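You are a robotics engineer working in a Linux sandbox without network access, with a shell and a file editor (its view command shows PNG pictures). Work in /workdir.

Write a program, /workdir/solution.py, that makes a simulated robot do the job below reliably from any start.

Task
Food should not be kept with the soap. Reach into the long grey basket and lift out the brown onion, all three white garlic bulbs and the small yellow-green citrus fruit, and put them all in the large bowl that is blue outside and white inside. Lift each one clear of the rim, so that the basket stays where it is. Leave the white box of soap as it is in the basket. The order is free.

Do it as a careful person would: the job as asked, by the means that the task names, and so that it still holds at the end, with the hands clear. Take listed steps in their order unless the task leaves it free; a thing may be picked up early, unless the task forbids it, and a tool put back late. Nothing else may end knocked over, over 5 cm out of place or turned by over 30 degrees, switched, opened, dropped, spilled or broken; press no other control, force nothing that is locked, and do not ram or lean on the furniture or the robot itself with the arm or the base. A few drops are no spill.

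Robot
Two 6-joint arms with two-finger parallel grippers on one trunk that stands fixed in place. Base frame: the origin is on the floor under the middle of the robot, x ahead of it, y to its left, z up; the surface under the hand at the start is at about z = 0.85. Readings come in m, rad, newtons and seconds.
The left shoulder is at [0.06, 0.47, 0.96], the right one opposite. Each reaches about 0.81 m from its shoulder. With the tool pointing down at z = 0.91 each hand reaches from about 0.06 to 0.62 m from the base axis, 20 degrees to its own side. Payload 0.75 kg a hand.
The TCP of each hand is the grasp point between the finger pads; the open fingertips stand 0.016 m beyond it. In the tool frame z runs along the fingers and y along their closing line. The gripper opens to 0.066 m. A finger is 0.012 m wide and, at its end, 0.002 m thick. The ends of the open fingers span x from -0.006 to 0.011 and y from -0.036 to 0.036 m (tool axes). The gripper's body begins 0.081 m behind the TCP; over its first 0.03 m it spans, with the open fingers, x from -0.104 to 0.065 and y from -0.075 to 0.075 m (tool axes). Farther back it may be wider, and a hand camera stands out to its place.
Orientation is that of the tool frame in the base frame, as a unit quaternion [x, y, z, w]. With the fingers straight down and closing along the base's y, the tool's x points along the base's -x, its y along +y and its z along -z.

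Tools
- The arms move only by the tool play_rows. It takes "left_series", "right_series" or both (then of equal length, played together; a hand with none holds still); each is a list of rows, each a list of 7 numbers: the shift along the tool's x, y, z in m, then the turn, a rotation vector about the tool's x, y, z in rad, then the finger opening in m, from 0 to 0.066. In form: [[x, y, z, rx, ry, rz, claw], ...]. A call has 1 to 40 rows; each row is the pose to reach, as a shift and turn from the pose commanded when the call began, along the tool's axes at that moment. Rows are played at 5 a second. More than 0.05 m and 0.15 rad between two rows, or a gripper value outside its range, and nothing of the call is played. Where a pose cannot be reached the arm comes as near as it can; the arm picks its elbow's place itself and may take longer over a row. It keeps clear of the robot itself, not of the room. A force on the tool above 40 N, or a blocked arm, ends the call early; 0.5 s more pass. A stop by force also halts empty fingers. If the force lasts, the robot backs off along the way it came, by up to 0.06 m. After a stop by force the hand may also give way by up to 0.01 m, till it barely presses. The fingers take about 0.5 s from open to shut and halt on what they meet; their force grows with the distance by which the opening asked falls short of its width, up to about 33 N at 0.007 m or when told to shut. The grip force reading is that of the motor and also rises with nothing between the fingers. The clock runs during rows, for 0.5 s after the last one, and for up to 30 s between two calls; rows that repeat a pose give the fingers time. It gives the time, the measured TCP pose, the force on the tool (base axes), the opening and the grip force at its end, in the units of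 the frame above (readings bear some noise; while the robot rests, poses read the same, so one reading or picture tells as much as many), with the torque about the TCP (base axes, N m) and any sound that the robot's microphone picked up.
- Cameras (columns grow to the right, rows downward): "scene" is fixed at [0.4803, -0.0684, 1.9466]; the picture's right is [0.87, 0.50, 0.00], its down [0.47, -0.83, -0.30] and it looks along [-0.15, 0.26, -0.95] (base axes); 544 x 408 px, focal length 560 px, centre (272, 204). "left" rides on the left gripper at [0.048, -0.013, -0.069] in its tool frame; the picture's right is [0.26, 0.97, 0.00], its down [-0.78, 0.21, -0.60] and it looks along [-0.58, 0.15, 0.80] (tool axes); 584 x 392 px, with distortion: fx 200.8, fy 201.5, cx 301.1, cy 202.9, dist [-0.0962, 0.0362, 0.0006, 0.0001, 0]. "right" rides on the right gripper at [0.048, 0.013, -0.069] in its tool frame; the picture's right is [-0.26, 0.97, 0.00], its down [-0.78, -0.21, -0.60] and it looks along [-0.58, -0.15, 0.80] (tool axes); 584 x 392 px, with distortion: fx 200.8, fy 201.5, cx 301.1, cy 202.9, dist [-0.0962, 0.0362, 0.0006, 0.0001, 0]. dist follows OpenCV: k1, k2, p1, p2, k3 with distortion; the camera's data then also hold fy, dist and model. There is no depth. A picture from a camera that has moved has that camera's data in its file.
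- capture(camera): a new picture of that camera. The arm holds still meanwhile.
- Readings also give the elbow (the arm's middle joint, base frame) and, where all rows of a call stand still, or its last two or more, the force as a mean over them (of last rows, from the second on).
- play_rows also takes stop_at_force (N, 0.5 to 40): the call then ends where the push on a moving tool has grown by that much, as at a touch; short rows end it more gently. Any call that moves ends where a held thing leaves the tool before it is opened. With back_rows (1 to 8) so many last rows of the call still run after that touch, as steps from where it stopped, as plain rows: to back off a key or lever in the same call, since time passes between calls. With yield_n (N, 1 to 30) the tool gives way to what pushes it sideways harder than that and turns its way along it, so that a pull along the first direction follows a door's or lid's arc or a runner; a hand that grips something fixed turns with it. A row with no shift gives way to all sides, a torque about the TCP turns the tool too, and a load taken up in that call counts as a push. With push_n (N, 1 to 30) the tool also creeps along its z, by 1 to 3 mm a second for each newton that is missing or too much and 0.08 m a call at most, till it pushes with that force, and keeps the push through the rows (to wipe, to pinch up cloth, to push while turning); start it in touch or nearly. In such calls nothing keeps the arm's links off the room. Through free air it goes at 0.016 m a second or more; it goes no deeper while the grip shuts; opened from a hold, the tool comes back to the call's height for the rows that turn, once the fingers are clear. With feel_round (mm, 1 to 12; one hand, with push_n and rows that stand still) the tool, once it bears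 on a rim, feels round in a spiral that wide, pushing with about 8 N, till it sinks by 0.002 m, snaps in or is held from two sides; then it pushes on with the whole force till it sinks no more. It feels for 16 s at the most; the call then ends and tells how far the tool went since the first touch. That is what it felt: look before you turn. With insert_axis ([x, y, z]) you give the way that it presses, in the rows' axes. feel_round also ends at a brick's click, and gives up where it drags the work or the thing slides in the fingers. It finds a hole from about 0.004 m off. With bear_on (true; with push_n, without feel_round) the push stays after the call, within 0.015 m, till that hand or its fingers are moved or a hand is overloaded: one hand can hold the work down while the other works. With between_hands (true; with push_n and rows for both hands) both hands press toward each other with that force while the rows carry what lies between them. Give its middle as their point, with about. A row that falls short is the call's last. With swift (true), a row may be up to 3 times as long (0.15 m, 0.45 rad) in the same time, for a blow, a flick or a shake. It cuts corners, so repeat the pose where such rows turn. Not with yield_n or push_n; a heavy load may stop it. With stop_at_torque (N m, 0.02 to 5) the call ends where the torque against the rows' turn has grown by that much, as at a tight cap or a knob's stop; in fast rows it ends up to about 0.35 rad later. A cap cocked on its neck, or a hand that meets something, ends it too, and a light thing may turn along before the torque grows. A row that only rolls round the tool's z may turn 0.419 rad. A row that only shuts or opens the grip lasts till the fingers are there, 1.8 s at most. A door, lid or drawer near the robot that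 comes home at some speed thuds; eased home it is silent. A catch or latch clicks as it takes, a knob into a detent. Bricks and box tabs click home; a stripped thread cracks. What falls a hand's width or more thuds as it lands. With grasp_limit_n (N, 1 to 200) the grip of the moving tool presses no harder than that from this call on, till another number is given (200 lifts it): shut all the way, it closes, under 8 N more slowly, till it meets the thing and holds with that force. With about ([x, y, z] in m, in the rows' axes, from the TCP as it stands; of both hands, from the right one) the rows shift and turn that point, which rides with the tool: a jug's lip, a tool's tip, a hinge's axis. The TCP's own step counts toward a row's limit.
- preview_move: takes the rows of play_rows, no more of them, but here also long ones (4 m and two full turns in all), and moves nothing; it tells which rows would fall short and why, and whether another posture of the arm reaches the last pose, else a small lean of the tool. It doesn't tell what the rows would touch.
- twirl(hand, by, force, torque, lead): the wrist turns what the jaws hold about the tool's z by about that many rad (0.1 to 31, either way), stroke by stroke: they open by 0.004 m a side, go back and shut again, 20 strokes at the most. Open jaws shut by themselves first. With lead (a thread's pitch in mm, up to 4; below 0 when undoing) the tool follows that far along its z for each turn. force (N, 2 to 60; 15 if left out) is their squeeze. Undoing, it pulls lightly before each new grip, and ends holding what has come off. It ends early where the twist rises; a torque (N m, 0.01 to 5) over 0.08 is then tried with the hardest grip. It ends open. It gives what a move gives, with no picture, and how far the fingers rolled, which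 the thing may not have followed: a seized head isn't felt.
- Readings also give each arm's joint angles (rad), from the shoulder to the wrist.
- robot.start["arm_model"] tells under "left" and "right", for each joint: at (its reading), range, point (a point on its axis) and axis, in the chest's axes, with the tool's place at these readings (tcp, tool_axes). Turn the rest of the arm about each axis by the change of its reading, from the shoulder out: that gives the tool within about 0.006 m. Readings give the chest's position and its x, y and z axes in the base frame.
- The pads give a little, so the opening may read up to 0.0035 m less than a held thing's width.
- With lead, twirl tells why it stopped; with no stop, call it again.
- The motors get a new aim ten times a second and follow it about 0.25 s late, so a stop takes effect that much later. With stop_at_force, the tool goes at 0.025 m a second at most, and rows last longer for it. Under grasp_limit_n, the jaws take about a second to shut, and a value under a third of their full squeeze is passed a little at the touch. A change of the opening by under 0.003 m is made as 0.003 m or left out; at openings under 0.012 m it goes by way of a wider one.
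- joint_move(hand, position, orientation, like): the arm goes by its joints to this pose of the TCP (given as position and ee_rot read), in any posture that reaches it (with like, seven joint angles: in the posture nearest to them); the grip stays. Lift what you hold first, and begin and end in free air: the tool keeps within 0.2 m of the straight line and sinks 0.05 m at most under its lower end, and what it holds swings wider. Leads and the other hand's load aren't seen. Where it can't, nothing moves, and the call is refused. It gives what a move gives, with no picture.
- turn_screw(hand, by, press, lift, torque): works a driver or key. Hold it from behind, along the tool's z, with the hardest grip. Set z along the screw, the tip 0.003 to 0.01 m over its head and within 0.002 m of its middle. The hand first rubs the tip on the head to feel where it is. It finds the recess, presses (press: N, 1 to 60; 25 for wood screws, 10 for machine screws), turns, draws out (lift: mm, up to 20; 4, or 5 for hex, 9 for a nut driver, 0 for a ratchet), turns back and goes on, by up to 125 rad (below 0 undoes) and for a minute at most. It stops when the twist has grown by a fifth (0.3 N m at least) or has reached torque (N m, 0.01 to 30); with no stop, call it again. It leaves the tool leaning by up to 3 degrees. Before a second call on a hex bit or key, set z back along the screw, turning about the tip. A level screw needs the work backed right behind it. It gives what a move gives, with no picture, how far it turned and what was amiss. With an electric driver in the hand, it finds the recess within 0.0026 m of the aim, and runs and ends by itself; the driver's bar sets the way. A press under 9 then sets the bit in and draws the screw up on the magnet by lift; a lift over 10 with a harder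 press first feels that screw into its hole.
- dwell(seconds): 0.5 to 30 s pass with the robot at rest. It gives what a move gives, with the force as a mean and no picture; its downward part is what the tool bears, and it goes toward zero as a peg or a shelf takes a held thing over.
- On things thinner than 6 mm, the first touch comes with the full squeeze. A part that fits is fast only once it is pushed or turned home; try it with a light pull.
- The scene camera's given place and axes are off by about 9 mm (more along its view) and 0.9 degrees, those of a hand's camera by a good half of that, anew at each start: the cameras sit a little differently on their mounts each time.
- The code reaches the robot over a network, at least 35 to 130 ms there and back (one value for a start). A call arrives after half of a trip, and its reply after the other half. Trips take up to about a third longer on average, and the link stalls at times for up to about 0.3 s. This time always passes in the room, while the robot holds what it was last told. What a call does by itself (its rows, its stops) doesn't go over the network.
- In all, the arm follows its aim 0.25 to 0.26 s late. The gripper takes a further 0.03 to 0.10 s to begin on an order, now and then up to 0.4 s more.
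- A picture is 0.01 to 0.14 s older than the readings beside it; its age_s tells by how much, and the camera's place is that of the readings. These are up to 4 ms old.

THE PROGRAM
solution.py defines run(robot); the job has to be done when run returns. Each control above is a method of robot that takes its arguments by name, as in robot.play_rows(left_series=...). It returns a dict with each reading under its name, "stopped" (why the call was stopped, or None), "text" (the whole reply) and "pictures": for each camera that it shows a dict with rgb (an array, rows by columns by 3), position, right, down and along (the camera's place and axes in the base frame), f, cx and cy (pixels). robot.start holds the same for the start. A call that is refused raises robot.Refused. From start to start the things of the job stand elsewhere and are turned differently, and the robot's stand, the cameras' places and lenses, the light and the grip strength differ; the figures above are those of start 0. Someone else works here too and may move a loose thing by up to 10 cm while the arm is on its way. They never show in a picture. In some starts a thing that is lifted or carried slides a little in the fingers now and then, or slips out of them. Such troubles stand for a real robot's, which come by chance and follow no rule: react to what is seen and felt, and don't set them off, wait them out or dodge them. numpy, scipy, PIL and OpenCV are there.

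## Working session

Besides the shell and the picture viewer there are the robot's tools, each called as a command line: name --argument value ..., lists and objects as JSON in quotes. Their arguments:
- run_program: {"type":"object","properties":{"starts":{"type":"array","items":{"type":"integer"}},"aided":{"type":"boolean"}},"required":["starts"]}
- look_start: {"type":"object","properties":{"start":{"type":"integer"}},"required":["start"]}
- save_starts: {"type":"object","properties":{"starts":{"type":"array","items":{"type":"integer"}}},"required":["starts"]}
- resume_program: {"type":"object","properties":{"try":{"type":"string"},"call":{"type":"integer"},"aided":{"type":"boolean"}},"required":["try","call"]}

Start 0 reads:
time_s: 0.0
left_position: [0.3597, 0.3905, 1.1374]
left_ee_rot: [0.0, 1.0, 0.002, -0.005]
left_ft_force: [0.7, 0.3, -1.7]
left_moment: [-0.04, -0.06, -0.01]
left_grip_width: 0.0659
left_grasp_force: 0.1
left_joint angles: [0.26, -0.127, 0.0, 1.456, 0.0, 1.824, 0.258]
left_elbow: [0.08, 0.465, 1.265]
right_position: [0.3005, -0.4701, 1.1587]
right_ee_rot: [-0.002, 1.0, 0.0, -0.002]
right_ft_force: [-0.2, 0.2, -0.4]
right_moment: [0.02, 0.02, 0.01]
right_grip_width: 0.0659
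right_grasp_force: 0.1
right_joint angles: [0.0, -0.337, 0.0, 1.583, 0.0, 1.901, -0.003]
right_elbow: [0.0173, -0.4699, 1.2631]
chest position: [0.0, -0.0001, 0.96]
chest axes: [[1.0, 0.0, 0.0], [0.0, 1.0, 0.0], [0.0, 0.0, 1.0]]
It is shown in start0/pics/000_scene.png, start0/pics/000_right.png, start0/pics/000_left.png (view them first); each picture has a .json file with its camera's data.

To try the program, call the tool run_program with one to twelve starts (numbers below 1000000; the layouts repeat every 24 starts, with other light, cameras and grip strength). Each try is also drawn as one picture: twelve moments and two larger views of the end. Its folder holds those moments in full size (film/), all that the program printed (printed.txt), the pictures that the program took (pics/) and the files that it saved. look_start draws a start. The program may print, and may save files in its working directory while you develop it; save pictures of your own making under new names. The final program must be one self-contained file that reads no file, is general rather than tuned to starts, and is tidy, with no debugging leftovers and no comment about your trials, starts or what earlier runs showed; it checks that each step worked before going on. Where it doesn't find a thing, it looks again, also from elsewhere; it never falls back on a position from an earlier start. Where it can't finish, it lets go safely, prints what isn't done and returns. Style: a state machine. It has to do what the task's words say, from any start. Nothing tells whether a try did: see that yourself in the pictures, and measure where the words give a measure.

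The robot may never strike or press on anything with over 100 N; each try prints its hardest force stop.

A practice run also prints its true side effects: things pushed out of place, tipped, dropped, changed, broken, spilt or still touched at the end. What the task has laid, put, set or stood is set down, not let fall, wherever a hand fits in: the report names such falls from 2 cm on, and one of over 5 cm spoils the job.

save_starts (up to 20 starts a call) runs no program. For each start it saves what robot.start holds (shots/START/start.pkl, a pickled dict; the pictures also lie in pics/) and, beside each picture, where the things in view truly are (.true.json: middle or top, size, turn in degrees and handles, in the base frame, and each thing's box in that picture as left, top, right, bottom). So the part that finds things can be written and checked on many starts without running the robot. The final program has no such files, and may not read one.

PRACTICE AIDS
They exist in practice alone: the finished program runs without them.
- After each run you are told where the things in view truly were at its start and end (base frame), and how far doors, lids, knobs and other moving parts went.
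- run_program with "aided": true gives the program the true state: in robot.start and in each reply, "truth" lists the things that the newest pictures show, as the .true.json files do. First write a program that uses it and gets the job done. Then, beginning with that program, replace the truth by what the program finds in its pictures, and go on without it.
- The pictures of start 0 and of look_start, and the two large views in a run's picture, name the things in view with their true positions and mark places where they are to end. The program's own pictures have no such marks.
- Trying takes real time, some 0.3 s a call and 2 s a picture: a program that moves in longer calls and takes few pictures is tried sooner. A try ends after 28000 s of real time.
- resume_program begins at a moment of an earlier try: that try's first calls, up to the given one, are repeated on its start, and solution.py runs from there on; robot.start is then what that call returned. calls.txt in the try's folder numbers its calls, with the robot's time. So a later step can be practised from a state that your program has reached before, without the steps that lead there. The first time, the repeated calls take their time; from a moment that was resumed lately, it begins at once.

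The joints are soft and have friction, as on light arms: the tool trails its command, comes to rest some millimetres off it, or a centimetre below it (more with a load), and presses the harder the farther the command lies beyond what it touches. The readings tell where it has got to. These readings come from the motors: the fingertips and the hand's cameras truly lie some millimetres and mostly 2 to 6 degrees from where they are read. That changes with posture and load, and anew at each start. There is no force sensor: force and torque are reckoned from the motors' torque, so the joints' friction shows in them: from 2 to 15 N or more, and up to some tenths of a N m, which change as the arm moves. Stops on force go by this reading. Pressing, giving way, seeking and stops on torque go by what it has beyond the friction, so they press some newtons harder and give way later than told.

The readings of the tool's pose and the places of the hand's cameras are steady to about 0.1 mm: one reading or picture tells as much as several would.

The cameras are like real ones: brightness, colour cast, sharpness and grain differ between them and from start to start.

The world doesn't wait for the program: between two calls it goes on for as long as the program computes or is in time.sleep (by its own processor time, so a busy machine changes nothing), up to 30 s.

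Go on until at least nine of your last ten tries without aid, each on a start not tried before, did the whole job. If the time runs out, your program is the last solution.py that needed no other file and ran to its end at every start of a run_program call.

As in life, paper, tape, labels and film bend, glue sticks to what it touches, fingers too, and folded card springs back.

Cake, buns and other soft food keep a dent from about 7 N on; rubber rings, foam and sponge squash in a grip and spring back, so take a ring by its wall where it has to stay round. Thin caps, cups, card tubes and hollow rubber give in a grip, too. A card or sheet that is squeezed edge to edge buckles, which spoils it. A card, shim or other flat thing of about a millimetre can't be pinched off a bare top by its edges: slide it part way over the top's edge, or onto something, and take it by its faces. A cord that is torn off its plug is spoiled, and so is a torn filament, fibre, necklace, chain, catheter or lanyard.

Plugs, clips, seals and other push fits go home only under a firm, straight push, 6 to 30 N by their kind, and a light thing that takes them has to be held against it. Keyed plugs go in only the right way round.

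```bash
cd /workdir; ls -laR . | head -50; for f in start0/pics/*.json; do echo $f; cat $f; echo; done; nproc; free -g; python3 -V; pip list 2>/dev/null
```

```text
.:
total 16
drwxr-xr-x  4 agent agent 4096 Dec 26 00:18 .
drwxr-xr-x 22 root  root  4096 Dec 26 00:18 ..
drwxr-xr-x  2 agent agent 4096 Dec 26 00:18 pics
drwxr-xr-x  3 agent agent 4096 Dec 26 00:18 start0

./pics:
total 8
drwxr-xr-x 2 agent agent 4096 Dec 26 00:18 .
drwxr-xr-x 4 agent agent 4096 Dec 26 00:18 ..

./start0:
total 12
drwxr-xr-x 3 agent agent 4096 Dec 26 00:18 .
drwxr-xr-x 4 agent agent 4096 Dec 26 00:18 ..
drwxr-xr-x 2 agent agent 4096 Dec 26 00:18 pics

./start0/pics:
total 960
drwxr-xr-x 2 agent agent   4096 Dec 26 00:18 .
drwxr-xr-x 3 agent agent   4096 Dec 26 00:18 ..
-rw-r--r-- 1 agent agent    271 Jan  1  1970 000_left.json
-rw-r--r-- 1 agent agent 275126 Jan  1  1970 000_left.png
-rw-r--r-- 1 agent agent    276 Jan  1  1970 000_right.json
-rw-r--r-- 1 agent agent 333330 Jan  1  1970 000_right.png
-rw-r--r-- 1 agent agent    198 Jan  1  1970 000_scene.json
-rw-r--r-- 1 agent agent 346627 Jan  1  1970 000_scene.png
start0/pics/000_left.json
{"position": [0.3129, 0.3775, 1.2071], "right": [-0.2549, 0.967, 0.0069], "down": [0.7811, 0.2017, 0.591], "along": [0.57, 0.156, -0.8067], "f": 200.8, "cx": 301.1, "cy": 202.9, "fy": 201.5, "dist": [-0.0962, 0.0362, 0.0006, 0.0001, 0], "model": "radial", "age_s": 0.041}
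start0/pics/000_right.json
{"position": [0.2527, -0.4587, 1.2281], "right": [0.2543, 0.9672, 0.0011], "down": [0.7783, -0.2054, 0.5933], "along": [0.574, -0.1499, -0.805], "f": 200.8, "cx": 301.1, "cy": 202.9, "fy": 201.5, "dist": [-0.0962, 0.0362, 0.0006, 0.0001, 0], "model": "radial", "age_s": 0.022}
start0/pics/000_scene.json
{"position": [0.4803, -0.0684, 1.9466], "right": [0.8674, 0.4976, 0.0], "down": [0.4746, -0.8274, -0.3003], "along": [-0.1495, 0.2605, -0.9538], "f": 560.5, "cx": 272.0, "cy": 204.0, "age_s": 0.064}
2
               total        used        free      shared  buff/cache   available
Mem:               3           0           3           0           0           3
Swap:              0           0           0
Python 3.13.15
```

View /workdir/start0/pics/000_scene.png

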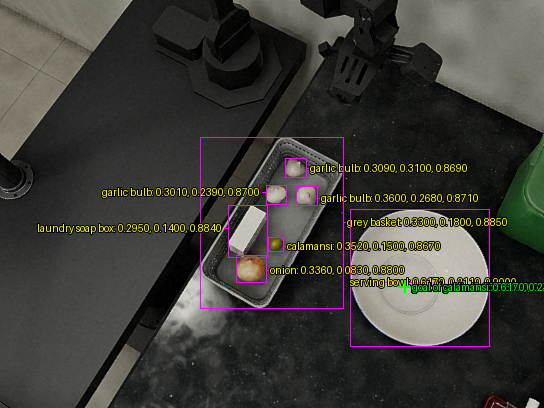

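View /workdir/start0/pics/000_left.png

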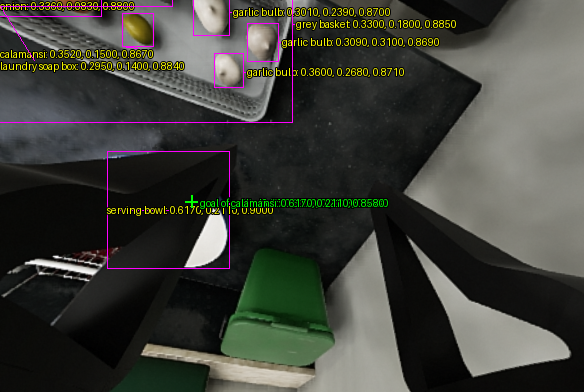

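View /workdir/start0/pics/000_right.png

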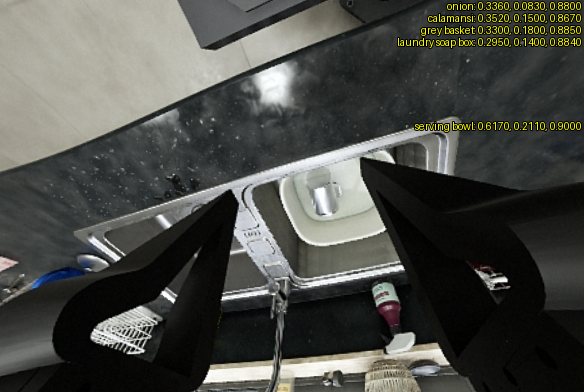

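save_starts --starts '[0,1,2,3,4,5,6,7,8,9,10,11,12,13,14,15,16,17,18,19]'

```text
shots/0: start.pkl, pics/000_scene.true.json, pics/000_right.true.json, pics/000_left.true.json
shots/1: start.pkl, pics/000_scene.true.json, pics/000_right.true.json, pics/000_left.true.json
shots/2: start.pkl, pics/000_scene.true.json, pics/000_right.true.json, pics/000_left.true.json
shots/3: start.pkl, pics/000_scene.true.json, pics/000_right.true.json, pics/000_left.true.json
shots/4: start.pkl, pics/000_scene.true.json, pics/000_right.true.json, pics/000_left.true.json
shots/5: start.pkl, pics/000_scene.true.json, pics/000_right.true.json, pics/000_left.true.json
shots/6: start.pkl, pics/000_scene.true.json, pics/000_right.true.json, pics/000_left.true.json
shots/7: start.pkl, pics/000_scene.true.json, pics/000_right.true.json, pics/000_left.true.json
shots/8: start.pkl, pics/000_scene.true.json, pics/000_right.true.json, pics/000_left.true.json
shots/9: start.pkl, pics/000_scene.true.json, pics/000_right.true.json, pics/000_left.true.json
shots/10: start.pkl, pics/000_scene.true.json, pics/000_right.true.json, pics/000_left.true.json
shots/11: start.pkl, pics/000_scene.true.json, pics/000_right.true.json, pics/000_left.true.json
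shots/12: start.pkl, pics/000_scene.true.json, pics/000_right.true.json, pics/000_left.true.json
shots/13: start.pkl, pics/000_scene.true.json, pics/000_right.true.json, pics/000_left.true.json
shots/14: start.pkl, pics/000_scene.true.json, pics/000_right.true.json, pics/000_left.true.json
shots/15: start.pkl, pics/000_scene.true.json, pics/000_right.true.json, pics/000_left.true.json
shots/16: start.pkl, pics/000_scene.true.json, pics/000_right.true.json, pics/000_left.true.json
shots/17: start.pkl, pics/000_scene.true.json, pics/000_right.true.json, pics/000_left.true.json
shots/18: start.pkl, pics/000_scene.true.json, pics/000_right.true.json, pics/000_left.true.json
shots/19: start.pkl, pics/000_scene.true.json, pics/000_right.true.json, pics/000_left.true.json
```

```bash
cd /workdir; ls -R shots/0; cat shots/0/pics/000_scene.true.json; echo; cat shots/0/pics/000_left.true.json; echo; python3 -c "
import pickle, numpy as np, pprint
s=pickle.load(open('shots/0/start.pkl','rb'))
for k,v in s.items():
    if k=='pictures':
        for c,p in v.items(): print(c,{a:(b.shape if hasattr(b,'shape') and b.size>9 else b) for a,b in p.items()})
    else:
        print(k); pprint.pprint(v,width=200)
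import cv2, scipy; print(cv2.__version__, scipy.__version__, np.__version__)
"; python3 -c "import matplotlib" ; python3 -c "import sklearn"; python3 -c "import torch"; which gcc g++
```

```text
shots/0:
pics
start.pkl

shots/0/pics:
000_left.json
000_left.png
000_left.true.json
000_right.json
000_right.png
000_right.true.json
000_scene.json
000_scene.png
000_scene.true.json
{"time_s": 0.0, "things": [{"name": "onion", "centre": [0.336, 0.083, 0.88], "size": [0.058, 0.058, 0.055], "yaw": -93.0, "tilt": 17, "foot_top_z": [0.843, 0.918], "box": [236, 255, 266, 282]}, {"name": "serving bowl", "top": [0.617, 0.211, 0.858], "size": [0.088, 0.088], "yaw": 79.0}, {"name": "garlic bulb", "centre": [0.309, 0.31, 0.869], "size": [0.042, 0.042, 0.038], "yaw": 1.0, "tilt": 35, "foot_top_z": [0.837, 0.9], "box": [285, 158, 306, 177]}, {"name": "garlic bulb", "centre": [0.301, 0.239, 0.87], "size": [0.042, 0.042, 0.038], "yaw": -92.0, "tilt": 21, "foot_top_z": [0.842, 0.899], "box": [266, 185, 286, 204]}, {"name": "garlic bulb", "centre": [0.36, 0.268, 0.871], "size": [0.042, 0.042, 0.038], "yaw": -40.0, "tilt": 16, "foot_top_z": [0.845, 0.897], "box": [296, 186, 317, 205]}, {"name": "calamansi", "centre": [0.352, 0.15, 0.867], "size": [0.03, 0.03, 0.031], "yaw": -90.0, "tilt": 52, "foot_top_z": [0.841, 0.892], "box": [268, 237, 283, 251]}, {"name": "grey basket", "centre": [0.33, 0.18, 0.885], "size": [0.321, 0.142, 0.07], "yaw": -90.0, "tilt": 0, "foot_top_z": [0.85, 0.92], "box": [200, 137, 343, 308]}, {"name": "laundry soap box", "centre": [0.295, 0.14, 0.884], "size": [0.088, 0.034, 0.061], "yaw": -90.0, "tilt": 0, "foot_top_z": [0.854, 0.915], "box": [228, 205, 267, 257]}, {"name": "serving bowl", "centre": [0.617, 0.211, 0.9], "size": [0.25, 0.246, 0.1], "yaw": 79.0, "tilt": 0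, "foot_top_z": [0.85, 0.95], "box": [350, 209, 489, 346]}]}
{"time_s": 0.0, "things": [{"name": "onion", "centre": [0.336, 0.083, 0.88], "size": [0.058, 0.058, 0.055], "yaw": -93.0, "tilt": 17, "foot_top_z": [0.843, 0.918], "box": [-32, -116, 101, 16]}, {"name": "serving bowl", "top": [0.617, 0.211, 0.858], "size": [0.088, 0.088], "yaw": 79.0}, {"name": "garlic bulb", "centre": [0.309, 0.31, 0.869], "size": [0.042, 0.042, 0.038], "yaw": 1.0, "tilt": 35, "foot_top_z": [0.837, 0.9], "box": [247, 23, 278, 61]}, {"name": "garlic bulb", "centre": [0.301, 0.239, 0.87], "size": [0.042, 0.042, 0.038], "yaw": -92.0, "tilt": 21, "foot_top_z": [0.842, 0.899], "box": [193, -11, 229, 35]}, {"name": "garlic bulb", "centre": [0.36, 0.268, 0.871], "size": [0.042, 0.042, 0.038], "yaw": -40.0, "tilt": 16, "foot_top_z": [0.845, 0.897], "box": [214, 53, 243, 87]}, {"name": "calamansi", "centre": [0.352, 0.15, 0.867], "size": [0.03, 0.03, 0.031], "yaw": -90.0, "tilt": 52, "foot_top_z": [0.841, 0.892], "box": [122, 13, 153, 46]}, {"name": "grey basket", "centre": [0.33, 0.18, 0.885], "size": [0.321, 0.142, 0.07], "yaw": -90.0, "tilt": 0, "foot_top_z": [0.85, 0.92], "box": [-506, -464, 292, 122]}, {"name": "laundry soap box", "centre": [0.295, 0.14, 0.884], "size": [0.088, 0.034, 0.061], "yaw": -90.0, "tilt": 0, "foot_top_z": [0.854, 0.915], "box": [-104, -258, 172, 6]}, {"name": "serving bowl", "centre": [0.617, 0.211, 0.9], "size": [0.25, 0.246, 0.1], "yaw": 79.0, "tilt": 0, "foot_top_z": [0.85, 0.95], "box": [107, 151, 229, 268]}]}
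stopped
None
text
('time_s: 0.0\n'
 'left_position: [0.3597, 0.3905, 1.1374]\n'
 'left_ee_rot: [0.0, 1.0, 0.002, -0.005]\n'
 'left_ft_force: [0.7, 0.3, -1.7]\n'
 'left_moment: [-0.04, -0.06, -0.01]\n'
 'left_grip_width: 0.0659\n'
 'left_grasp_force: 0.1\n'
 'left_joint angles: [0.26, -0.127, 0.0, 1.456, 0.0, 1.824, 0.258]\n'
 'left_elbow: [0.08, 0.465, 1.265]\n'
 'right_position: [0.3005, -0.4701, 1.1587]\n'
 'right_ee_rot: [-0.002, 1.0, 0.0, -0.002]\n'
 'right_ft_force: [-0.2, 0.2, -0.4]\n'
 'right_moment: [0.02, 0.02, 0.01]\n'
 'right_grip_width: 0.0659\n'
 'right_grasp_force: 0.1\n'
 'right_joint angles: [0.0, -0.337, 0.0, 1.583, 0.0, 1.901, -0.003]\n'
 'right_elbow: [0.0173, -0.4699, 1.2631]\n'
 'chest position: [0.0, -0.0001, 0.96]\n'
 'chest axes: [[1.0, 0.0, 0.0], [0.0, 1.0, 0.0], [0.0, 0.0, 1.0]]')
time_s
0.0
left_position
[0.3597, 0.3905, 1.1374]
left_ee_rot
[0.0, 1.0, 0.002, -0.005]
left_ft_force
[0.7, 0.3, -1.7]
left_moment
[-0.04, -0.06, -0.01]
left_grip_width
0.0659
left_grasp_force
0.1
left_joint angles
[0.26, -0.127, 0.0, 1.456, 0.0, 1.824, 0.258]
left_elbow
[0.08, 0.465, 1.265]
right_position
[0.3005, -0.4701, 1.1587]
right_ee_rot
[-0.002, 1.0, 0.0, -0.002]
right_ft_force
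[-0.2, 0.2, -0.4]
right_moment
[0.02, 0.02, 0.01]
right_grip_width
0.0659
right_grasp_force
0.1
right_joint angles
[0.0, -0.337, 0.0, 1.583, 0.0, 1.901, -0.003]
right_elbow
[0.0173, -0.4699, 1.2631]
chest position
[0.0, -0.0001, 0.96]
chest axes
[[1.0, 0.0, 0.0], [0.0, 1.0, 0.0], [0.0, 0.0, 1.0]]
scene {'position': array([ 0.4803, -0.0684,  1.9466]), 'right': array([0.8674, 0.4976, 0.    ]), 'down': array([ 0.4746, -0.8274, -0.3003]), 'along': array([-0.1495,  0.2605, -0.9538]), 'f': 560.5, 'cx': 272.0, 'cy': 204.0, 'age_s': 0.064, 'rgb': (408, 544, 3)}
right {'position': array([ 0.2527, -0.4587,  1.2281]), 'right': array([0.2543, 0.9672, 0.0011]), 'down': array([ 0.7783, -0.2054,  0.5933]), 'along': array([ 0.574 , -0.1499, -0.805 ]), 'f': 200.8, 'cx': 301.1, 'cy': 202.9, 'fy': 201.5, 'dist': array([-0.0962,  0.0362,  0.0006,  0.0001,  0.    ]), 'model': 'radial', 'age_s': 0.022, 'rgb': (392, 584, 3)}
left {'position': array([0.3129, 0.3775, 1.2071]), 'right': array([-0.2549,  0.967 ,  0.0069]), 'down': array([0.7811, 0.2017, 0.591 ]), 'along': array([ 0.57  ,  0.156 , -0.8067]), 'f': 200.8, 'cx': 301.1, 'cy': 202.9, 'fy': 201.5, 'dist': array([-0.0962,  0.0362,  0.0006,  0.0001,  0.    ]), 'model': 'radial', 'age_s': 0.041, 'rgb': (392, 584, 3)}
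arm_model
{'left': {'at': [0.26023, -0.12828, 0.0, 1.45613, -0.00087, 1.82369, 0.25883],
          'axis': [[0.0, 0.0, -1.0], [0.2573, 0.9663, 0.0], [0.0, 0.0, 0.0], [0.2573, 0.9663, 0.0], [-0.938, 0.2497, -0.2405], [0.2571, 0.9664, 0.0008], [0.0096, -0.0034, 0.9999]],
          'point': [[0.06, 0.47, -0.048], [0.06, 0.47, 0.0], [0.06, 0.47, 0.0], [0.08, 0.4647, 0.3052], [0.2676, 0.4147, 0.3532], [0.3614, 0.3898, 0.3773], [0.3604, 0.3901, 0.2726]],
          'range': [[-3.05433, 3.05433], [-1.81514, 1.22173], [0.0, 0.0], [0.03491, 3.10669], [-3.05433, 3.05433], [-1.8326, 2.19911], [-3.05433, 3.05433]],
          'slides': [False, False, False, False, False, False, False],
          'tcp': [0.3596, 0.3904, 0.1776],
          'tool_axes': [[-1.0, 0.0004, 0.0088], [0.0004, 1.0, 0.0034], [-0.0088, 0.0034, -1.0]]},
 'right': {'at': [-0.00087, -0.33632, 0.0, 1.58284, 0.0007, 1.90014, -0.00401],
           'axis': [[0.0, 0.0, 1.0], [0.0008, 1.0, 0.0], [0.0, 0.0, 0.0], [0.0008, 1.0, 0.0], [0.9478, -0.0007, 0.3187], [0.0006, 1.0, 0.0007], [-0.0049, 0.0007, -1.0]],
           'point': [[0.06, -0.47, -0.0481], [0.06, -0.47, 0.0], [0.06, -0.47, 0.0], [0.0172, -0.47, 0.3028], [0.2068, -0.4701, 0.3666], [0.3015, -0.4702, 0.3985], [0.301, -0.4701, 0.2937]],
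           'range': [[-3.05433, 3.05433], [-1.81514, 1.22173], [0.0, 0.0], [0.03491, 3.10669], [-3.05433, 3.05433], [-1.8326, 2.19911], [-3.05433, 3.05433]],
           'slides': [False, False, False, False, False, False, False],
           'tcp': [0.3006, -0.4701, 0.1987],
           'tool_axes': [[-1.0, -0.0027, 0.0041], [-0.0027, 1.0, 0.0007], [-0.0041, 0.0007, -1.0]]}}
4.12.0 1.16.1 2.3.5Traceback (most recent call last):
  File "<string>", line 1, in <module>
    import matplotlib
ModuleNotFoundError: No module named 'matplotlib'
Traceback (most recent call last):
  File "<string>", line 1, in <module>
    import sklearn
ModuleNotFoundError: No module named 'sklearn'
Traceback (most recent call last):
  File "<string>", line 1, in <module>
    import torch
ModuleNotFoundError: No module named 'torch'
which: no gcc in (/usr/local/sbin:/usr/local/bin:/usr/sbin:/usr/bin:/sbin:/bin)
which: no g++ in (/usr/local/sbin:/usr/local/bin:/usr/sbin:/usr/bin:/sbin:/bin)
```

save_starts --starts '[20,21,22,23,24,25,26,27,28,29,30,31,32,33,34,35,36,37,38,39]'

```text
shots/20: start.pkl, pics/000_scene.true.json, pics/000_right.true.json, pics/000_left.true.json
shots/21: start.pkl, pics/000_scene.true.json, pics/000_right.true.json, pics/000_left.true.json
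shots/22: start.pkl, pics/000_scene.true.json, pics/000_right.true.json, pics/000_left.true.json
shots/23: start.pkl, pics/000_scene.true.json, pics/000_right.true.json, pics/000_left.true.json
shots/24: start.pkl, pics/000_scene.true.json, pics/000_right.true.json, pics/000_left.true.json
shots/25: start.pkl, pics/000_scene.true.json, pics/000_right.true.json, pics/000_left.true.json
shots/26: start.pkl, pics/000_scene.true.json, pics/000_right.true.json, pics/000_left.true.json
shots/27: start.pkl, pics/000_scene.true.json, pics/000_right.true.json, pics/000_left.true.json
shots/28: start.pkl, pics/000_scene.true.json, pics/000_right.true.json, pics/000_left.true.json
shots/29: start.pkl, pics/000_scene.true.json, pics/000_right.true.json, pics/000_left.true.json
shots/30: start.pkl, pics/000_scene.true.json, pics/000_right.true.json, pics/000_left.true.json
shots/31: start.pkl, pics/000_scene.true.json, pics/000_right.true.json, pics/000_left.true.json
shots/32: start.pkl, pics/000_scene.true.json, pics/000_right.true.json, pics/000_left.true.json
shots/33: start.pkl, pics/000_scene.true.json, pics/000_right.true.json, pics/000_left.true.json
shots/34: start.pkl, pics/000_scene.true.json, pics/000_right.true.json, pics/000_left.true.json
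shots/35: start.pkl, pics/000_scene.true.json, pics/000_right.true.json, pics/000_left.true.json
shots/36: start.pkl, pics/000_scene.true.json, pics/000_right.true.json, pics/000_left.true.json
shots/37: start.pkl, pics/000_scene.true.json, pics/000_right.true.json, pics/000_left.true.json
shots/38: start.pkl, pics/000_scene.true.json, pics/000_right.true.json, pics/000_left.true.json
shots/39: start.pkl, pics/000_scene.true.json, pics/000_right.true.json, pics/000_left.true.json
```

```bash
cd /workdir; mkdir -p dev view; cat > dev/mont.py <<'E'
import cv2, numpy as np, sys
def mont(ims, cols):
    h=max(i.shape[0] for i in ims); w=max(i.shape[1] for i in ims)
    rows=(len(ims)+cols-1)//cols
    M=np.zeros((rows*h,cols*w,3),np.uint8)
    for k,i in enumerate(ims):
        M[(k//cols)*h:(k//cols)*h+i.shape[0],(k%cols)*w:(k%cols)*w+i.shape[1]]=i
    return M
E
python3 - <<'E'
import sys; sys.path.insert(0,'dev')
from mont import *
import pickle, json
for a in (0,12):
    ims=[]
    for s in range(a,a+12):
        st=pickle.load(open(f'shots/{s}/start.pkl','rb'))
        im=st['pictures']['scene']['rgb'][:,:,::-1].copy()
        cv2.putText(im,str(s),(5,25),0,0.9,(0,255,255),2)
        ims.append(im)
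    cv2.imwrite(f'view/m{a}.png',mont(ims,3))
for s in range(24):
    st=pickle.load(open(f'shots/{s}/start.pkl','rb'))
    t=json.load(open(f'shots/{s}/pics/000_scene.true.json'))
    print(s, st['left_position'], st['right_position'], st['chest position'], st['pictures']['scene']['position'], st['pictures']['scene']['along'])
    for o in t['things']:
        if 'centre' in o: print('   ',o['name'],o['centre'],o['size'],o['yaw'],o['tilt'],o['foot_top_z'])
E
```

```text
0 [0.3597, 0.3905, 1.1374] [0.3005, -0.4701, 1.1587] [0.0, -0.0001, 0.96] [ 0.4803 -0.0684  1.9466] [-0.1495  0.2605 -0.9538]
    onion [0.336, 0.083, 0.88] [0.058, 0.058, 0.055] -93.0 17 [0.843, 0.918]
    garlic bulb [0.309, 0.31, 0.869] [0.042, 0.042, 0.038] 1.0 35 [0.837, 0.9]
    garlic bulb [0.301, 0.239, 0.87] [0.042, 0.042, 0.038] -92.0 21 [0.842, 0.899]
    garlic bulb [0.36, 0.268, 0.871] [0.042, 0.042, 0.038] -40.0 16 [0.845, 0.897]
    calamansi [0.352, 0.15, 0.867] [0.03, 0.03, 0.031] -90.0 52 [0.841, 0.892]
    grey basket [0.33, 0.18, 0.885] [0.321, 0.142, 0.07] -90.0 0 [0.85, 0.92]
    laundry soap box [0.295, 0.14, 0.884] [0.088, 0.034, 0.061] -90.0 0 [0.854, 0.915]
    serving bowl [0.617, 0.211, 0.9] [0.25, 0.246, 0.1] 79.0 0 [0.85, 0.95]
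1 [0.3279, 0.3209, 1.1377] [0.3007, -0.4699, 1.1584] [-0.0001, 0.0, 0.96] [ 0.645  -0.1745  1.8928] [-0.3601  0.0921 -0.9284]
    onion [0.336, 0.07, 0.88] [0.058, 0.058, 0.055] -93.0 17 [0.843, 0.918]
    garlic bulb [0.309, 0.297, 0.869] [0.042, 0.042, 0.038] 1.0 35 [0.837, 0.9]
    garlic bulb [0.301, 0.226, 0.87] [0.042, 0.042, 0.038] -92.0 21 [0.842, 0.899]
    garlic bulb [0.36, 0.255, 0.871] [0.042, 0.042, 0.038] -40.0 16 [0.845, 0.897]
    calamansi [0.352, 0.137, 0.867] [0.03, 0.03, 0.031] -90.0 52 [0.841, 0.892]
    grey basket [0.33, 0.167, 0.885] [0.321, 0.142, 0.07] -90.0 0 [0.85, 0.92]
    laundry soap box [0.295, 0.127, 0.884] [0.088, 0.034, 0.061] -90.0 0 [0.854, 0.915]
    serving bowl [0.601, 0.107, 0.9] [0.25, 0.246, 0.1] -26.0 0 [0.85, 0.95]
2 [0.3035, 0.3496, 1.1375] [0.3002, -0.4696, 1.1582] [0.0, 0.0, 0.9602] [ 0.4905 -0.0482  1.9306] [-0.1537  0.1592 -0.9752]
    onion [0.39, 0.053, 0.88] [0.058, 0.058, 0.055] -93.0 17 [0.843, 0.918]
    garlic bulb [0.363, 0.28, 0.869] [0.042, 0.042, 0.038] 1.0 35 [0.837, 0.9]
    garlic bulb [0.355, 0.209, 0.87] [0.042, 0.042, 0.038] -92.0 21 [0.842, 0.899]
    garlic bulb [0.414, 0.238, 0.871] [0.042, 0.042, 0.038] -40.0 16 [0.845, 0.897]
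    calamansi [0.406, 0.12, 0.867] [0.03, 0.03, 0.031] -90.0 52 [0.841, 0.892]
    grey basket [0.384, 0.15, 0.885] [0.321, 0.142, 0.07] -90.0 0 [0.85, 0.92]
    laundry soap box [0.349, 0.11, 0.884] [0.088, 0.034, 0.061] -90.0 0 [0.854, 0.915]
3 [0.3092, 0.2831, 1.1373] [0.3007, -0.4704, 1.1581] [0.0001, 0.0, 0.96] [ 0.4298 -0.0892  1.8986] [-0.1147  0.2037 -0.9723]
    onion [0.356, 0.003, 0.88] [0.058, 0.058, 0.055] -93.0 17 [0.843, 0.918]
    garlic bulb [0.329, 0.23, 0.869] [0.042, 0.042, 0.038] 1.0 35 [0.837, 0.9]
    garlic bulb [0.321, 0.159, 0.87] [0.042, 0.042, 0.038] -92.0 21 [0.842, 0.899]
    garlic bulb [0.38, 0.188, 0.871] [0.042, 0.042, 0.038] -40.0 16 [0.845, 0.897]
    calamansi [0.372, 0.07, 0.867] [0.03, 0.03, 0.031] -90.0 52 [0.841, 0.892]
    grey basket [0.35, 0.1, 0.885] [0.321, 0.142, 0.07] -90.0 0 [0.85, 0.92]
    laundry soap box [0.315, 0.06, 0.884] [0.088, 0.034, 0.061] -90.0 0 [0.854, 0.915]
    serving bowl [0.589, 0.067, 0.9] [0.25, 0.246, 0.1] 97.0 0 [0.85, 0.95]
4 [0.3114, 0.17, 1.1358] [0.2752, -0.0915, 1.1365] [0.0001, 0.0001, 0.9601] [0.4866 0.1424 1.8725] [-0.194  -0.129  -0.9725]
    onion [0.336, -0.098, 0.88] [0.058, 0.058, 0.055] -93.0 17 [0.843, 0.918]
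    garlic bulb [0.309, 0.129, 0.869] [0.042, 0.042, 0.038] 1.0 35 [0.837, 0.9]
    garlic bulb [0.301, 0.058, 0.87] [0.042, 0.042, 0.038] -92.0 21 [0.842, 0.899]
    garlic bulb [0.36, 0.087, 0.871] [0.042, 0.042, 0.038] -40.0 16 [0.845, 0.897]
    calamansi [0.352, -0.031, 0.867] [0.03, 0.03, 0.031] -90.0 52 [0.841, 0.892]
    grey basket [0.33, -0.001, 0.885] [0.321, 0.142, 0.07] -90.0 0 [0.85, 0.92]
    laundry soap box [0.295, -0.041, 0.884] [0.088, 0.034, 0.061] -90.0 0 [0.854, 0.915]
    serving bowl [0.635, 0.062, 0.9] [0.25, 0.246, 0.1] -142.0 0 [0.85, 0.95]
5 [0.3377, 0.339, 1.1372] [0.3006, -0.4705, 1.1584] [-0.0, 0.0002, 0.96] [0.3039 0.1695 1.8927] [ 0.0862 -0.0583 -0.9946]
    onion [0.336, 0.046, 0.88] [0.058, 0.058, 0.055] -93.0 17 [0.843, 0.918]
    garlic bulb [0.309, 0.273, 0.869] [0.042, 0.042, 0.038] 1.0 35 [0.837, 0.9]
    garlic bulb [0.301, 0.202, 0.87] [0.042, 0.042, 0.038] -92.0 21 [0.842, 0.899]
    garlic bulb [0.36, 0.231, 0.871] [0.042, 0.042, 0.038] -40.0 16 [0.845, 0.897]
    calamansi [0.352, 0.113, 0.867] [0.03, 0.03, 0.031] -90.0 52 [0.841, 0.892]
    grey basket [0.33, 0.143, 0.885] [0.321, 0.142, 0.07] -90.0 0 [0.85, 0.92]
    laundry soap box [0.295, 0.103, 0.884] [0.088, 0.034, 0.061] -90.0 0 [0.854, 0.915]
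6 [0.3144, 0.2772, 1.1717] [0.3008, -0.4698, 1.1585] [0.0, 0.0001, 0.9601] [0.6062 0.0282 1.9101] [-0.2391 -0.0704 -0.9684]
    onion [0.4, 0.053, 0.88] [0.058, 0.058, 0.055] -93.0 17 [0.843, 0.918]
    garlic bulb [0.373, 0.28, 0.869] [0.042, 0.042, 0.038] 1.0 35 [0.837, 0.9]
    garlic bulb [0.365, 0.209, 0.87] [0.042, 0.042, 0.038] -92.0 21 [0.842, 0.899]
    garlic bulb [0.424, 0.238, 0.871] [0.042, 0.042, 0.038] -40.0 16 [0.845, 0.897]
    calamansi [0.416, 0.12, 0.867] [0.03, 0.03, 0.031] -90.0 52 [0.841, 0.892]
    grey basket [0.394, 0.15, 0.885] [0.321, 0.142, 0.07] -90.0 0 [0.85, 0.92]
    laundry soap box [0.359, 0.11, 0.884] [0.088, 0.034, 0.061] -90.0 0 [0.854, 0.915]
7 [0.2597, 0.13, 1.1363] [0.2835, -0.0637, 1.1358] [-0.0, -0.0001, 0.96] [ 0.6327 -0.0513  1.8568] [-0.2534  0.1694 -0.9524]
    onion [0.386, -0.083, 0.88] [0.058, 0.058, 0.055] -93.0 17 [0.843, 0.918]
    garlic bulb [0.359, 0.144, 0.869] [0.042, 0.042, 0.038] 1.0 35 [0.837, 0.9]
    garlic bulb [0.351, 0.073, 0.87] [0.042, 0.042, 0.038] -92.0 21 [0.842, 0.899]
    garlic bulb [0.41, 0.102, 0.871] [0.042, 0.042, 0.038] -40.0 16 [0.845, 0.897]
    calamansi [0.402, -0.016, 0.867] [0.03, 0.03, 0.031] -90.0 52 [0.841, 0.892]
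    grey basket [0.38, 0.014, 0.885] [0.321, 0.142, 0.07] -90.0 0 [0.85, 0.92]
    laundry soap box [0.345, -0.026, 0.884] [0.088, 0.034, 0.061] -90.0 0 [0.854, 0.915]
8 [0.2892, 0.2056, 1.1686] [0.2812, -0.0724, 1.1353] [0.0001, 0.0, 0.96] [0.69   0.0081 1.8116] [-0.3851  0.0997 -0.9175]
    onion [0.336, -0.046, 0.88] [0.058, 0.058, 0.055] -93.0 17 [0.843, 0.918]
    garlic bulb [0.309, 0.181, 0.869] [0.042, 0.042, 0.038] 1.0 35 [0.837, 0.9]
    garlic bulb [0.301, 0.11, 0.87] [0.042, 0.042, 0.038] -92.0 21 [0.842, 0.899]
    garlic bulb [0.36, 0.139, 0.871] [0.042, 0.042, 0.038] -40.0 16 [0.845, 0.897]
    calamansi [0.352, 0.021, 0.867] [0.03, 0.03, 0.031] -90.0 52 [0.841, 0.892]
    grey basket [0.33, 0.051, 0.885] [0.321, 0.142, 0.07] -90.0 0 [0.85, 0.92]
    laundry soap box [0.295, 0.011, 0.884] [0.088, 0.034, 0.061] -90.0 0 [0.854, 0.915]
    serving bowl [0.611, 0.15, 0.9] [0.25, 0.246, 0.1] 28.0 0 [0.85, 0.95]
9 [0.3195, 0.2706, 1.137] [0.3009, -0.4702, 1.1582] [-0.0, -0.0001, 0.9599] [ 0.2688 -0.1453  1.9029] [ 0.0767  0.2033 -0.9761]
    onion [0.336, -0.016, 0.88] [0.058, 0.058, 0.055] -93.0 17 [0.843, 0.918]
    garlic bulb [0.309, 0.211, 0.869] [0.042, 0.042, 0.038] 1.0 35 [0.837, 0.9]
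    garlic bulb [0.301, 0.14, 0.87] [0.042, 0.042, 0.038] -92.0 21 [0.842, 0.899]
    garlic bulb [0.36, 0.169, 0.871] [0.042, 0.042, 0.038] -40.0 16 [0.845, 0.897]
    calamansi [0.352, 0.051, 0.867] [0.03, 0.03, 0.031] -90.0 52 [0.841, 0.892]
    grey basket [0.33, 0.081, 0.885] [0.321, 0.142, 0.07] -90.0 0 [0.85, 0.92]
    laundry soap box [0.295, 0.041, 0.884] [0.088, 0.034, 0.061] -90.0 0 [0.854, 0.915]
10 [0.2692, 0.2306, 1.1659] [0.3003, -0.4696, 1.1585] [0.0001, 0.0, 0.9599] [ 0.5854 -0.0655  1.9376] [-0.1314 -0.0249 -0.991 ]
    onion [0.386, -0.031, 0.88] [0.058, 0.058, 0.055] -93.0 17 [0.843, 0.918]
    garlic bulb [0.359, 0.196, 0.869] [0.042, 0.042, 0.038] 1.0 35 [0.837, 0.9]
    garlic bulb [0.351, 0.125, 0.87] [0.042, 0.042, 0.038] -92.0 21 [0.842, 0.899]
    garlic bulb [0.41, 0.154, 0.871] [0.042, 0.042, 0.038] -40.0 16 [0.845, 0.897]
    calamansi [0.402, 0.036, 0.867] [0.03, 0.03, 0.031] -90.0 52 [0.841, 0.892]
    grey basket [0.38, 0.066, 0.885] [0.321, 0.142, 0.07] -90.0 0 [0.85, 0.92]
    laundry soap box [0.345, 0.026, 0.884] [0.088, 0.034, 0.061] -90.0 0 [0.854, 0.915]
11 [0.3175, 0.272, 1.1583] [0.3004, -0.4701, 1.1582] [0.0, -0.0, 0.96] [ 0.5451 -0.1274  1.927 ] [-0.1035  0.0206 -0.9944]
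    onion [0.476, 0.003, 0.88] [0.058, 0.058, 0.055] -93.0 17 [0.843, 0.918]
    garlic bulb [0.449, 0.23, 0.869] [0.042, 0.042, 0.038] 1.0 35 [0.837, 0.9]
    garlic bulb [0.441, 0.159, 0.87] [0.042, 0.042, 0.038] -92.0 21 [0.842, 0.899]
    garlic bulb [0.5, 0.188, 0.871] [0.042, 0.042, 0.038] -40.0 16 [0.845, 0.897]
    calamansi [0.492, 0.07, 0.867] [0.03, 0.03, 0.031] -90.0 52 [0.841, 0.892]
    grey basket [0.47, 0.1, 0.885] [0.321, 0.142, 0.07] -90.0 0 [0.85, 0.92]
    laundry soap box [0.435, 0.06, 0.884] [0.088, 0.034, 0.061] -90.0 0 [0.854, 0.915]
12 [0.3027, 0.2889, 1.1848] [0.3003, -0.4698, 1.1584] [-0.0001, -0.0001, 0.96] [ 0.5451 -0.0636  1.9285] [-0.1827  0.141  -0.973 ]
    onion [0.407, 0.053, 0.88] [0.058, 0.058, 0.055] -93.0 17 [0.843, 0.918]
    garlic bulb [0.38, 0.28, 0.869] [0.042, 0.042, 0.038] 1.0 35 [0.837, 0.9]
    garlic bulb [0.372, 0.209, 0.87] [0.042, 0.042, 0.038] -92.0 21 [0.842, 0.899]
    garlic bulb [0.431, 0.238, 0.871] [0.042, 0.042, 0.038] -40.0 16 [0.845, 0.897]
    calamansi [0.423, 0.12, 0.867] [0.03, 0.03, 0.031] -90.0 52 [0.841, 0.892]
    grey basket [0.401, 0.15, 0.885] [0.321, 0.142, 0.07] -90.0 0 [0.85, 0.92]
    laundry soap box [0.366, 0.11, 0.884] [0.088, 0.034, 0.061] -90.0 0 [0.854, 0.915]
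13 [0.285, 0.2111, 1.1376] [0.2823, -0.0687, 1.1363] [0.0001, 0.0001, 0.96] [0.6679 0.1736 1.8276] [-0.3615 -0.1144 -0.9253]
    onion [0.336, -0.033, 0.88] [0.058, 0.058, 0.055] -93.0 17 [0.843, 0.918]
    garlic bulb [0.309, 0.194, 0.869] [0.042, 0.042, 0.038] 1.0 35 [0.837, 0.9]
    garlic bulb [0.301, 0.123, 0.87] [0.042, 0.042, 0.038] -92.0 21 [0.842, 0.899]
    garlic bulb [0.36, 0.152, 0.871] [0.042, 0.042, 0.038] -40.0 16 [0.845, 0.897]
    calamansi [0.352, 0.034, 0.867] [0.03, 0.03, 0.031] -90.0 52 [0.841, 0.892]
    grey basket [0.33, 0.064, 0.885] [0.321, 0.142, 0.07] -90.0 0 [0.85, 0.92]
    laundry soap box [0.295, 0.024, 0.884] [0.088, 0.034, 0.061] -90.0 0 [0.854, 0.915]
    serving bowl [0.632, 0.094, 0.9] [0.25, 0.246, 0.1] 139.0 0 [0.85, 0.95]
14 [0.3066, 0.2848, 1.1671] [0.3006, -0.4703, 1.1587] [0.0001, 0.0001, 0.9601] [ 0.7529 -0.0771  1.8651] [-0.3484 -0.0047 -0.9373]
    onion [0.436, 0.012, 0.88] [0.058, 0.058, 0.055] -93.0 17 [0.843, 0.918]
    garlic bulb [0.409, 0.239, 0.869] [0.042, 0.042, 0.038] 1.0 35 [0.837, 0.9]
    garlic bulb [0.401, 0.168, 0.87] [0.042, 0.042, 0.038] -92.0 21 [0.842, 0.899]
    garlic bulb [0.46, 0.197, 0.871] [0.042, 0.042, 0.038] -40.0 16 [0.845, 0.897]
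    calamansi [0.452, 0.079, 0.867] [0.03, 0.03, 0.031] -90.0 52 [0.841, 0.892]
    grey basket [0.43, 0.109, 0.885] [0.321, 0.142, 0.07] -90.0 0 [0.85, 0.92]
    laundry soap box [0.395, 0.069, 0.884] [0.088, 0.034, 0.061] -90.0 0 [0.854, 0.915]
15 [0.307, 0.284, 1.1375] [0.2843, -0.0605, 1.1356] [0.0, -0.0002, 0.96] [0.7917 0.1826 1.7907] [-0.3834 -0.0608 -0.9216]
    onion [0.484, 0.003, 0.88] [0.058, 0.058, 0.055] -93.0 17 [0.843, 0.918]
    garlic bulb [0.457, 0.23, 0.869] [0.042, 0.042, 0.038] 1.0 35 [0.837, 0.9]
    garlic bulb [0.449, 0.159, 0.87] [0.042, 0.042, 0.038] -92.0 21 [0.842, 0.899]
    garlic bulb [0.508, 0.188, 0.871] [0.042, 0.042, 0.038] -40.0 16 [0.845, 0.897]
    calamansi [0.5, 0.07, 0.867] [0.03, 0.03, 0.031] -90.0 52 [0.841, 0.892]
    grey basket [0.478, 0.1, 0.885] [0.321, 0.142, 0.07] -90.0 0 [0.85, 0.92]
    laundry soap box [0.443, 0.06, 0.884] [0.088, 0.034, 0.061] -90.0 0 [0.854, 0.915]
16 [0.2759, 0.3145, 1.1737] [0.3006, -0.4701, 1.1585] [-0.0, 0.0001, 0.96] [ 0.2725 -0.0086  1.9549] [ 0.0601  0.1232 -0.9906]
    onion [0.336, 0.102, 0.88] [0.058, 0.058, 0.055] -93.0 17 [0.843, 0.918]
    garlic bulb [0.309, 0.329, 0.869] [0.042, 0.042, 0.038] 1.0 35 [0.837, 0.9]
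    garlic bulb [0.301, 0.258, 0.87] [0.042, 0.042, 0.038] -92.0 21 [0.842, 0.899]
    garlic bulb [0.36, 0.287, 0.871] [0.042, 0.042, 0.038] -40.0 16 [0.845, 0.897]
    calamansi [0.352, 0.169, 0.867] [0.03, 0.03, 0.031] -90.0 52 [0.841, 0.892]
    grey basket [0.33, 0.199, 0.885] [0.321, 0.142, 0.07] -90.0 0 [0.85, 0.92]
    laundry soap box [0.295, 0.159, 0.884] [0.088, 0.034, 0.061] -90.0 0 [0.854, 0.915]
17 [0.2757, 0.2231, 1.1371] [0.2783, -0.0815, 1.1353] [-0.0002, 0.0, 0.9599] [0.5733 0.0852 1.8575] [-0.2674 -0.0113 -0.9635]
    onion [0.336, -0.054, 0.88] [0.058, 0.058, 0.055] -93.0 17 [0.843, 0.918]
    garlic bulb [0.309, 0.173, 0.869] [0.042, 0.042, 0.038] 1.0 35 [0.837, 0.9]
    garlic bulb [0.301, 0.102, 0.87] [0.042, 0.042, 0.038] -92.0 21 [0.842, 0.899]
    garlic bulb [0.36, 0.131, 0.871] [0.042, 0.042, 0.038] -40.0 16 [0.845, 0.897]
    calamansi [0.352, 0.013, 0.867] [0.03, 0.03, 0.031] -90.0 52 [0.841, 0.892]
    grey basket [0.33, 0.043, 0.885] [0.321, 0.142, 0.07] -90.0 0 [0.85, 0.92]
    laundry soap box [0.295, 0.003, 0.884] [0.088, 0.034, 0.061] -90.0 0 [0.854, 0.915]
    serving bowl [0.618, 0.093, 0.9] [0.25, 0.246, 0.1] -143.0 0 [0.85, 0.95]
18 [0.2593, 0.1307, 1.1364] [0.2655, -0.117, 1.1368] [0.0001, -0.0001, 0.9601] [0.5669 0.1886 1.8277] [-0.3005 -0.2393 -0.9233]
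    onion [0.336, -0.116, 0.88] [0.058, 0.058, 0.055] -93.0 17 [0.843, 0.918]
    garlic bulb [0.309, 0.111, 0.869] [0.042, 0.042, 0.038] 1.0 35 [0.837, 0.9]
    garlic bulb [0.301, 0.04, 0.87] [0.042, 0.042, 0.038] -92.0 21 [0.842, 0.899]
    garlic bulb [0.36, 0.069, 0.871] [0.042, 0.042, 0.038] -40.0 16 [0.845, 0.897]
    calamansi [0.352, -0.05, 0.867] [0.03, 0.03, 0.031] -90.0 52 [0.841, 0.892]
    grey basket [0.33, -0.019, 0.885] [0.321, 0.142, 0.07] -90.0 0 [0.85, 0.92]
    laundry soap box [0.295, -0.059, 0.884] [0.088, 0.034, 0.061] -90.0 0 [0.854, 0.915]
    serving bowl [0.611, 0.001, 0.9] [0.25, 0.246, 0.1] 159.0 0 [0.85, 0.95]
19 [0.2962, 0.195, 1.1633] [0.2828, -0.0652, 1.1364] [0.0001, 0.0001, 0.9599] [0.4429 0.1254 1.8926] [-0.1074 -0.0443 -0.9932]
    onion [0.336, -0.033, 0.88] [0.058, 0.058, 0.055] -93.0 17 [0.843, 0.918]
    garlic bulb [0.309, 0.194, 0.869] [0.042, 0.042, 0.038] 1.0 35 [0.837, 0.9]
    garlic bulb [0.301, 0.123, 0.87] [0.042, 0.042, 0.038] -92.0 21 [0.842, 0.899]
    garlic bulb [0.36, 0.152, 0.871] [0.042, 0.042, 0.038] -40.0 16 [0.845, 0.897]
    calamansi [0.352, 0.033, 0.867] [0.03, 0.03, 0.031] -90.0 52 [0.841, 0.892]
    grey basket [0.33, 0.064, 0.885] [0.321, 0.142, 0.07] -90.0 0 [0.85, 0.92]
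    laundry soap box [0.295, 0.024, 0.884] [0.088, 0.034, 0.061] -90.0 0 [0.854, 0.915]
20 [0.2617, 0.126, 1.1358] [0.2722, -0.1017, 1.1357] [-0.0, 0.0001, 0.96] [0.5387 0.1402 1.8366] [-0.2862 -0.1472 -0.9468]
    onion [0.336, -0.088, 0.88] [0.058, 0.058, 0.055] -93.0 17 [0.843, 0.918]
    garlic bulb [0.309, 0.139, 0.869] [0.042, 0.042, 0.038] 1.0 35 [0.837, 0.9]
    garlic bulb [0.301, 0.068, 0.87] [0.042, 0.042, 0.038] -92.0 21 [0.842, 0.899]
    garlic bulb [0.36, 0.097, 0.871] [0.042, 0.042, 0.038] -40.0 16 [0.845, 0.897]
    calamansi [0.352, -0.021, 0.867] [0.03, 0.03, 0.031] -90.0 52 [0.841, 0.892]
    grey basket [0.33, 0.009, 0.885] [0.321, 0.142, 0.07] -90.0 0 [0.85, 0.92]
    laundry soap box [0.295, -0.031, 0.884] [0.088, 0.034, 0.061] -90.0 0 [0.854, 0.915]
    serving bowl [0.583, 0.008, 0.9] [0.25, 0.246, 0.1] -104.0 0 [0.85, 0.95]
21 [0.3124, 0.2792, 1.1371] [0.3007, -0.4703, 1.1583] [-0.0, -0.0, 0.9602] [0.8318 0.0325 2.1633] [-0.3585 -0.0816 -0.9299]
    onion [0.336, 0.009, 0.88] [0.058, 0.058, 0.055] -93.0 17 [0.843, 0.918]
    garlic bulb [0.309, 0.236, 0.869] [0.042, 0.042, 0.038] 1.0 35 [0.837, 0.9]
    garlic bulb [0.301, 0.165, 0.87] [0.042, 0.042, 0.038] -92.0 21 [0.842, 0.899]
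    garlic bulb [0.36, 0.194, 0.871] [0.042, 0.042, 0.038] -40.0 16 [0.845, 0.897]
    calamansi [0.352, 0.076, 0.867] [0.03, 0.03, 0.031] -90.0 52 [0.841, 0.892]
    grey basket [0.33, 0.106, 0.885] [0.321, 0.142, 0.07] -90.0 0 [0.85, 0.92]
    laundry soap box [0.295, 0.066, 0.884] [0.088, 0.034, 0.061] -90.0 0 [0.854, 0.915]
    serving bowl [0.615, 0.085, 0.9] [0.25, 0.246, 0.1] 154.0 0 [0.85, 0.95]
22 [0.2743, 0.0955, 1.1359] [0.2609, -0.1275, 1.1362] [0.0, 0.0001, 0.9599] [ 0.5671 -0.      1.8565] [-0.2604 -0.0318 -0.965 ]
    onion [0.336, -0.158, 0.88] [0.058, 0.058, 0.055] -93.0 17 [0.843, 0.918]
    garlic bulb [0.309, 0.069, 0.869] [0.042, 0.042, 0.038] 1.0 35 [0.837, 0.9]
    garlic bulb [0.301, -0.002, 0.87] [0.042, 0.042, 0.038] -92.0 21 [0.842, 0.899]
    garlic bulb [0.36, 0.027, 0.871] [0.042, 0.042, 0.038] -40.0 16 [0.845, 0.897]
    calamansi [0.352, -0.092, 0.867] [0.03, 0.03, 0.031] -90.0 52 [0.841, 0.892]
    grey basket [0.33, -0.061, 0.885] [0.321, 0.142, 0.07] -90.0 0 [0.85, 0.92]
    laundry soap box [0.295, -0.101, 0.884] [0.088, 0.034, 0.061] -90.0 0 [0.854, 0.915]
    serving bowl [0.623, 0.005, 0.9] [0.25, 0.246, 0.1] 15.0 0 [0.85, 0.95]
23 [0.2761, 0.2224, 1.1736] [0.2852, -0.0582, 1.1378] [-0.0, 0.0, 0.9601] [ 0.5805 -0.167   1.8157] [-0.2119  0.3185 -0.9239]
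    onion [0.373, 0.003, 0.88] [0.058, 0.058, 0.055] -93.0 17 [0.843, 0.918]
    garlic bulb [0.346, 0.23, 0.869] [0.042, 0.042, 0.038] 1.0 35 [0.837, 0.9]
    garlic bulb [0.338, 0.159, 0.87] [0.042, 0.042, 0.038] -92.0 21 [0.842, 0.899]
    garlic bulb [0.397, 0.188, 0.871] [0.042, 0.042, 0.038] -40.0 16 [0.845, 0.897]
    calamansi [0.389, 0.07, 0.867] [0.03, 0.03, 0.031] -90.0 52 [0.841, 0.892]
    grey basket [0.367, 0.1, 0.885] [0.321, 0.142, 0.07] -90.0 0 [0.85, 0.92]
    laundry soap box [0.332, 0.06, 0.884] [0.088, 0.034, 0.061] -90.0 0 [0.854, 0.915]
```

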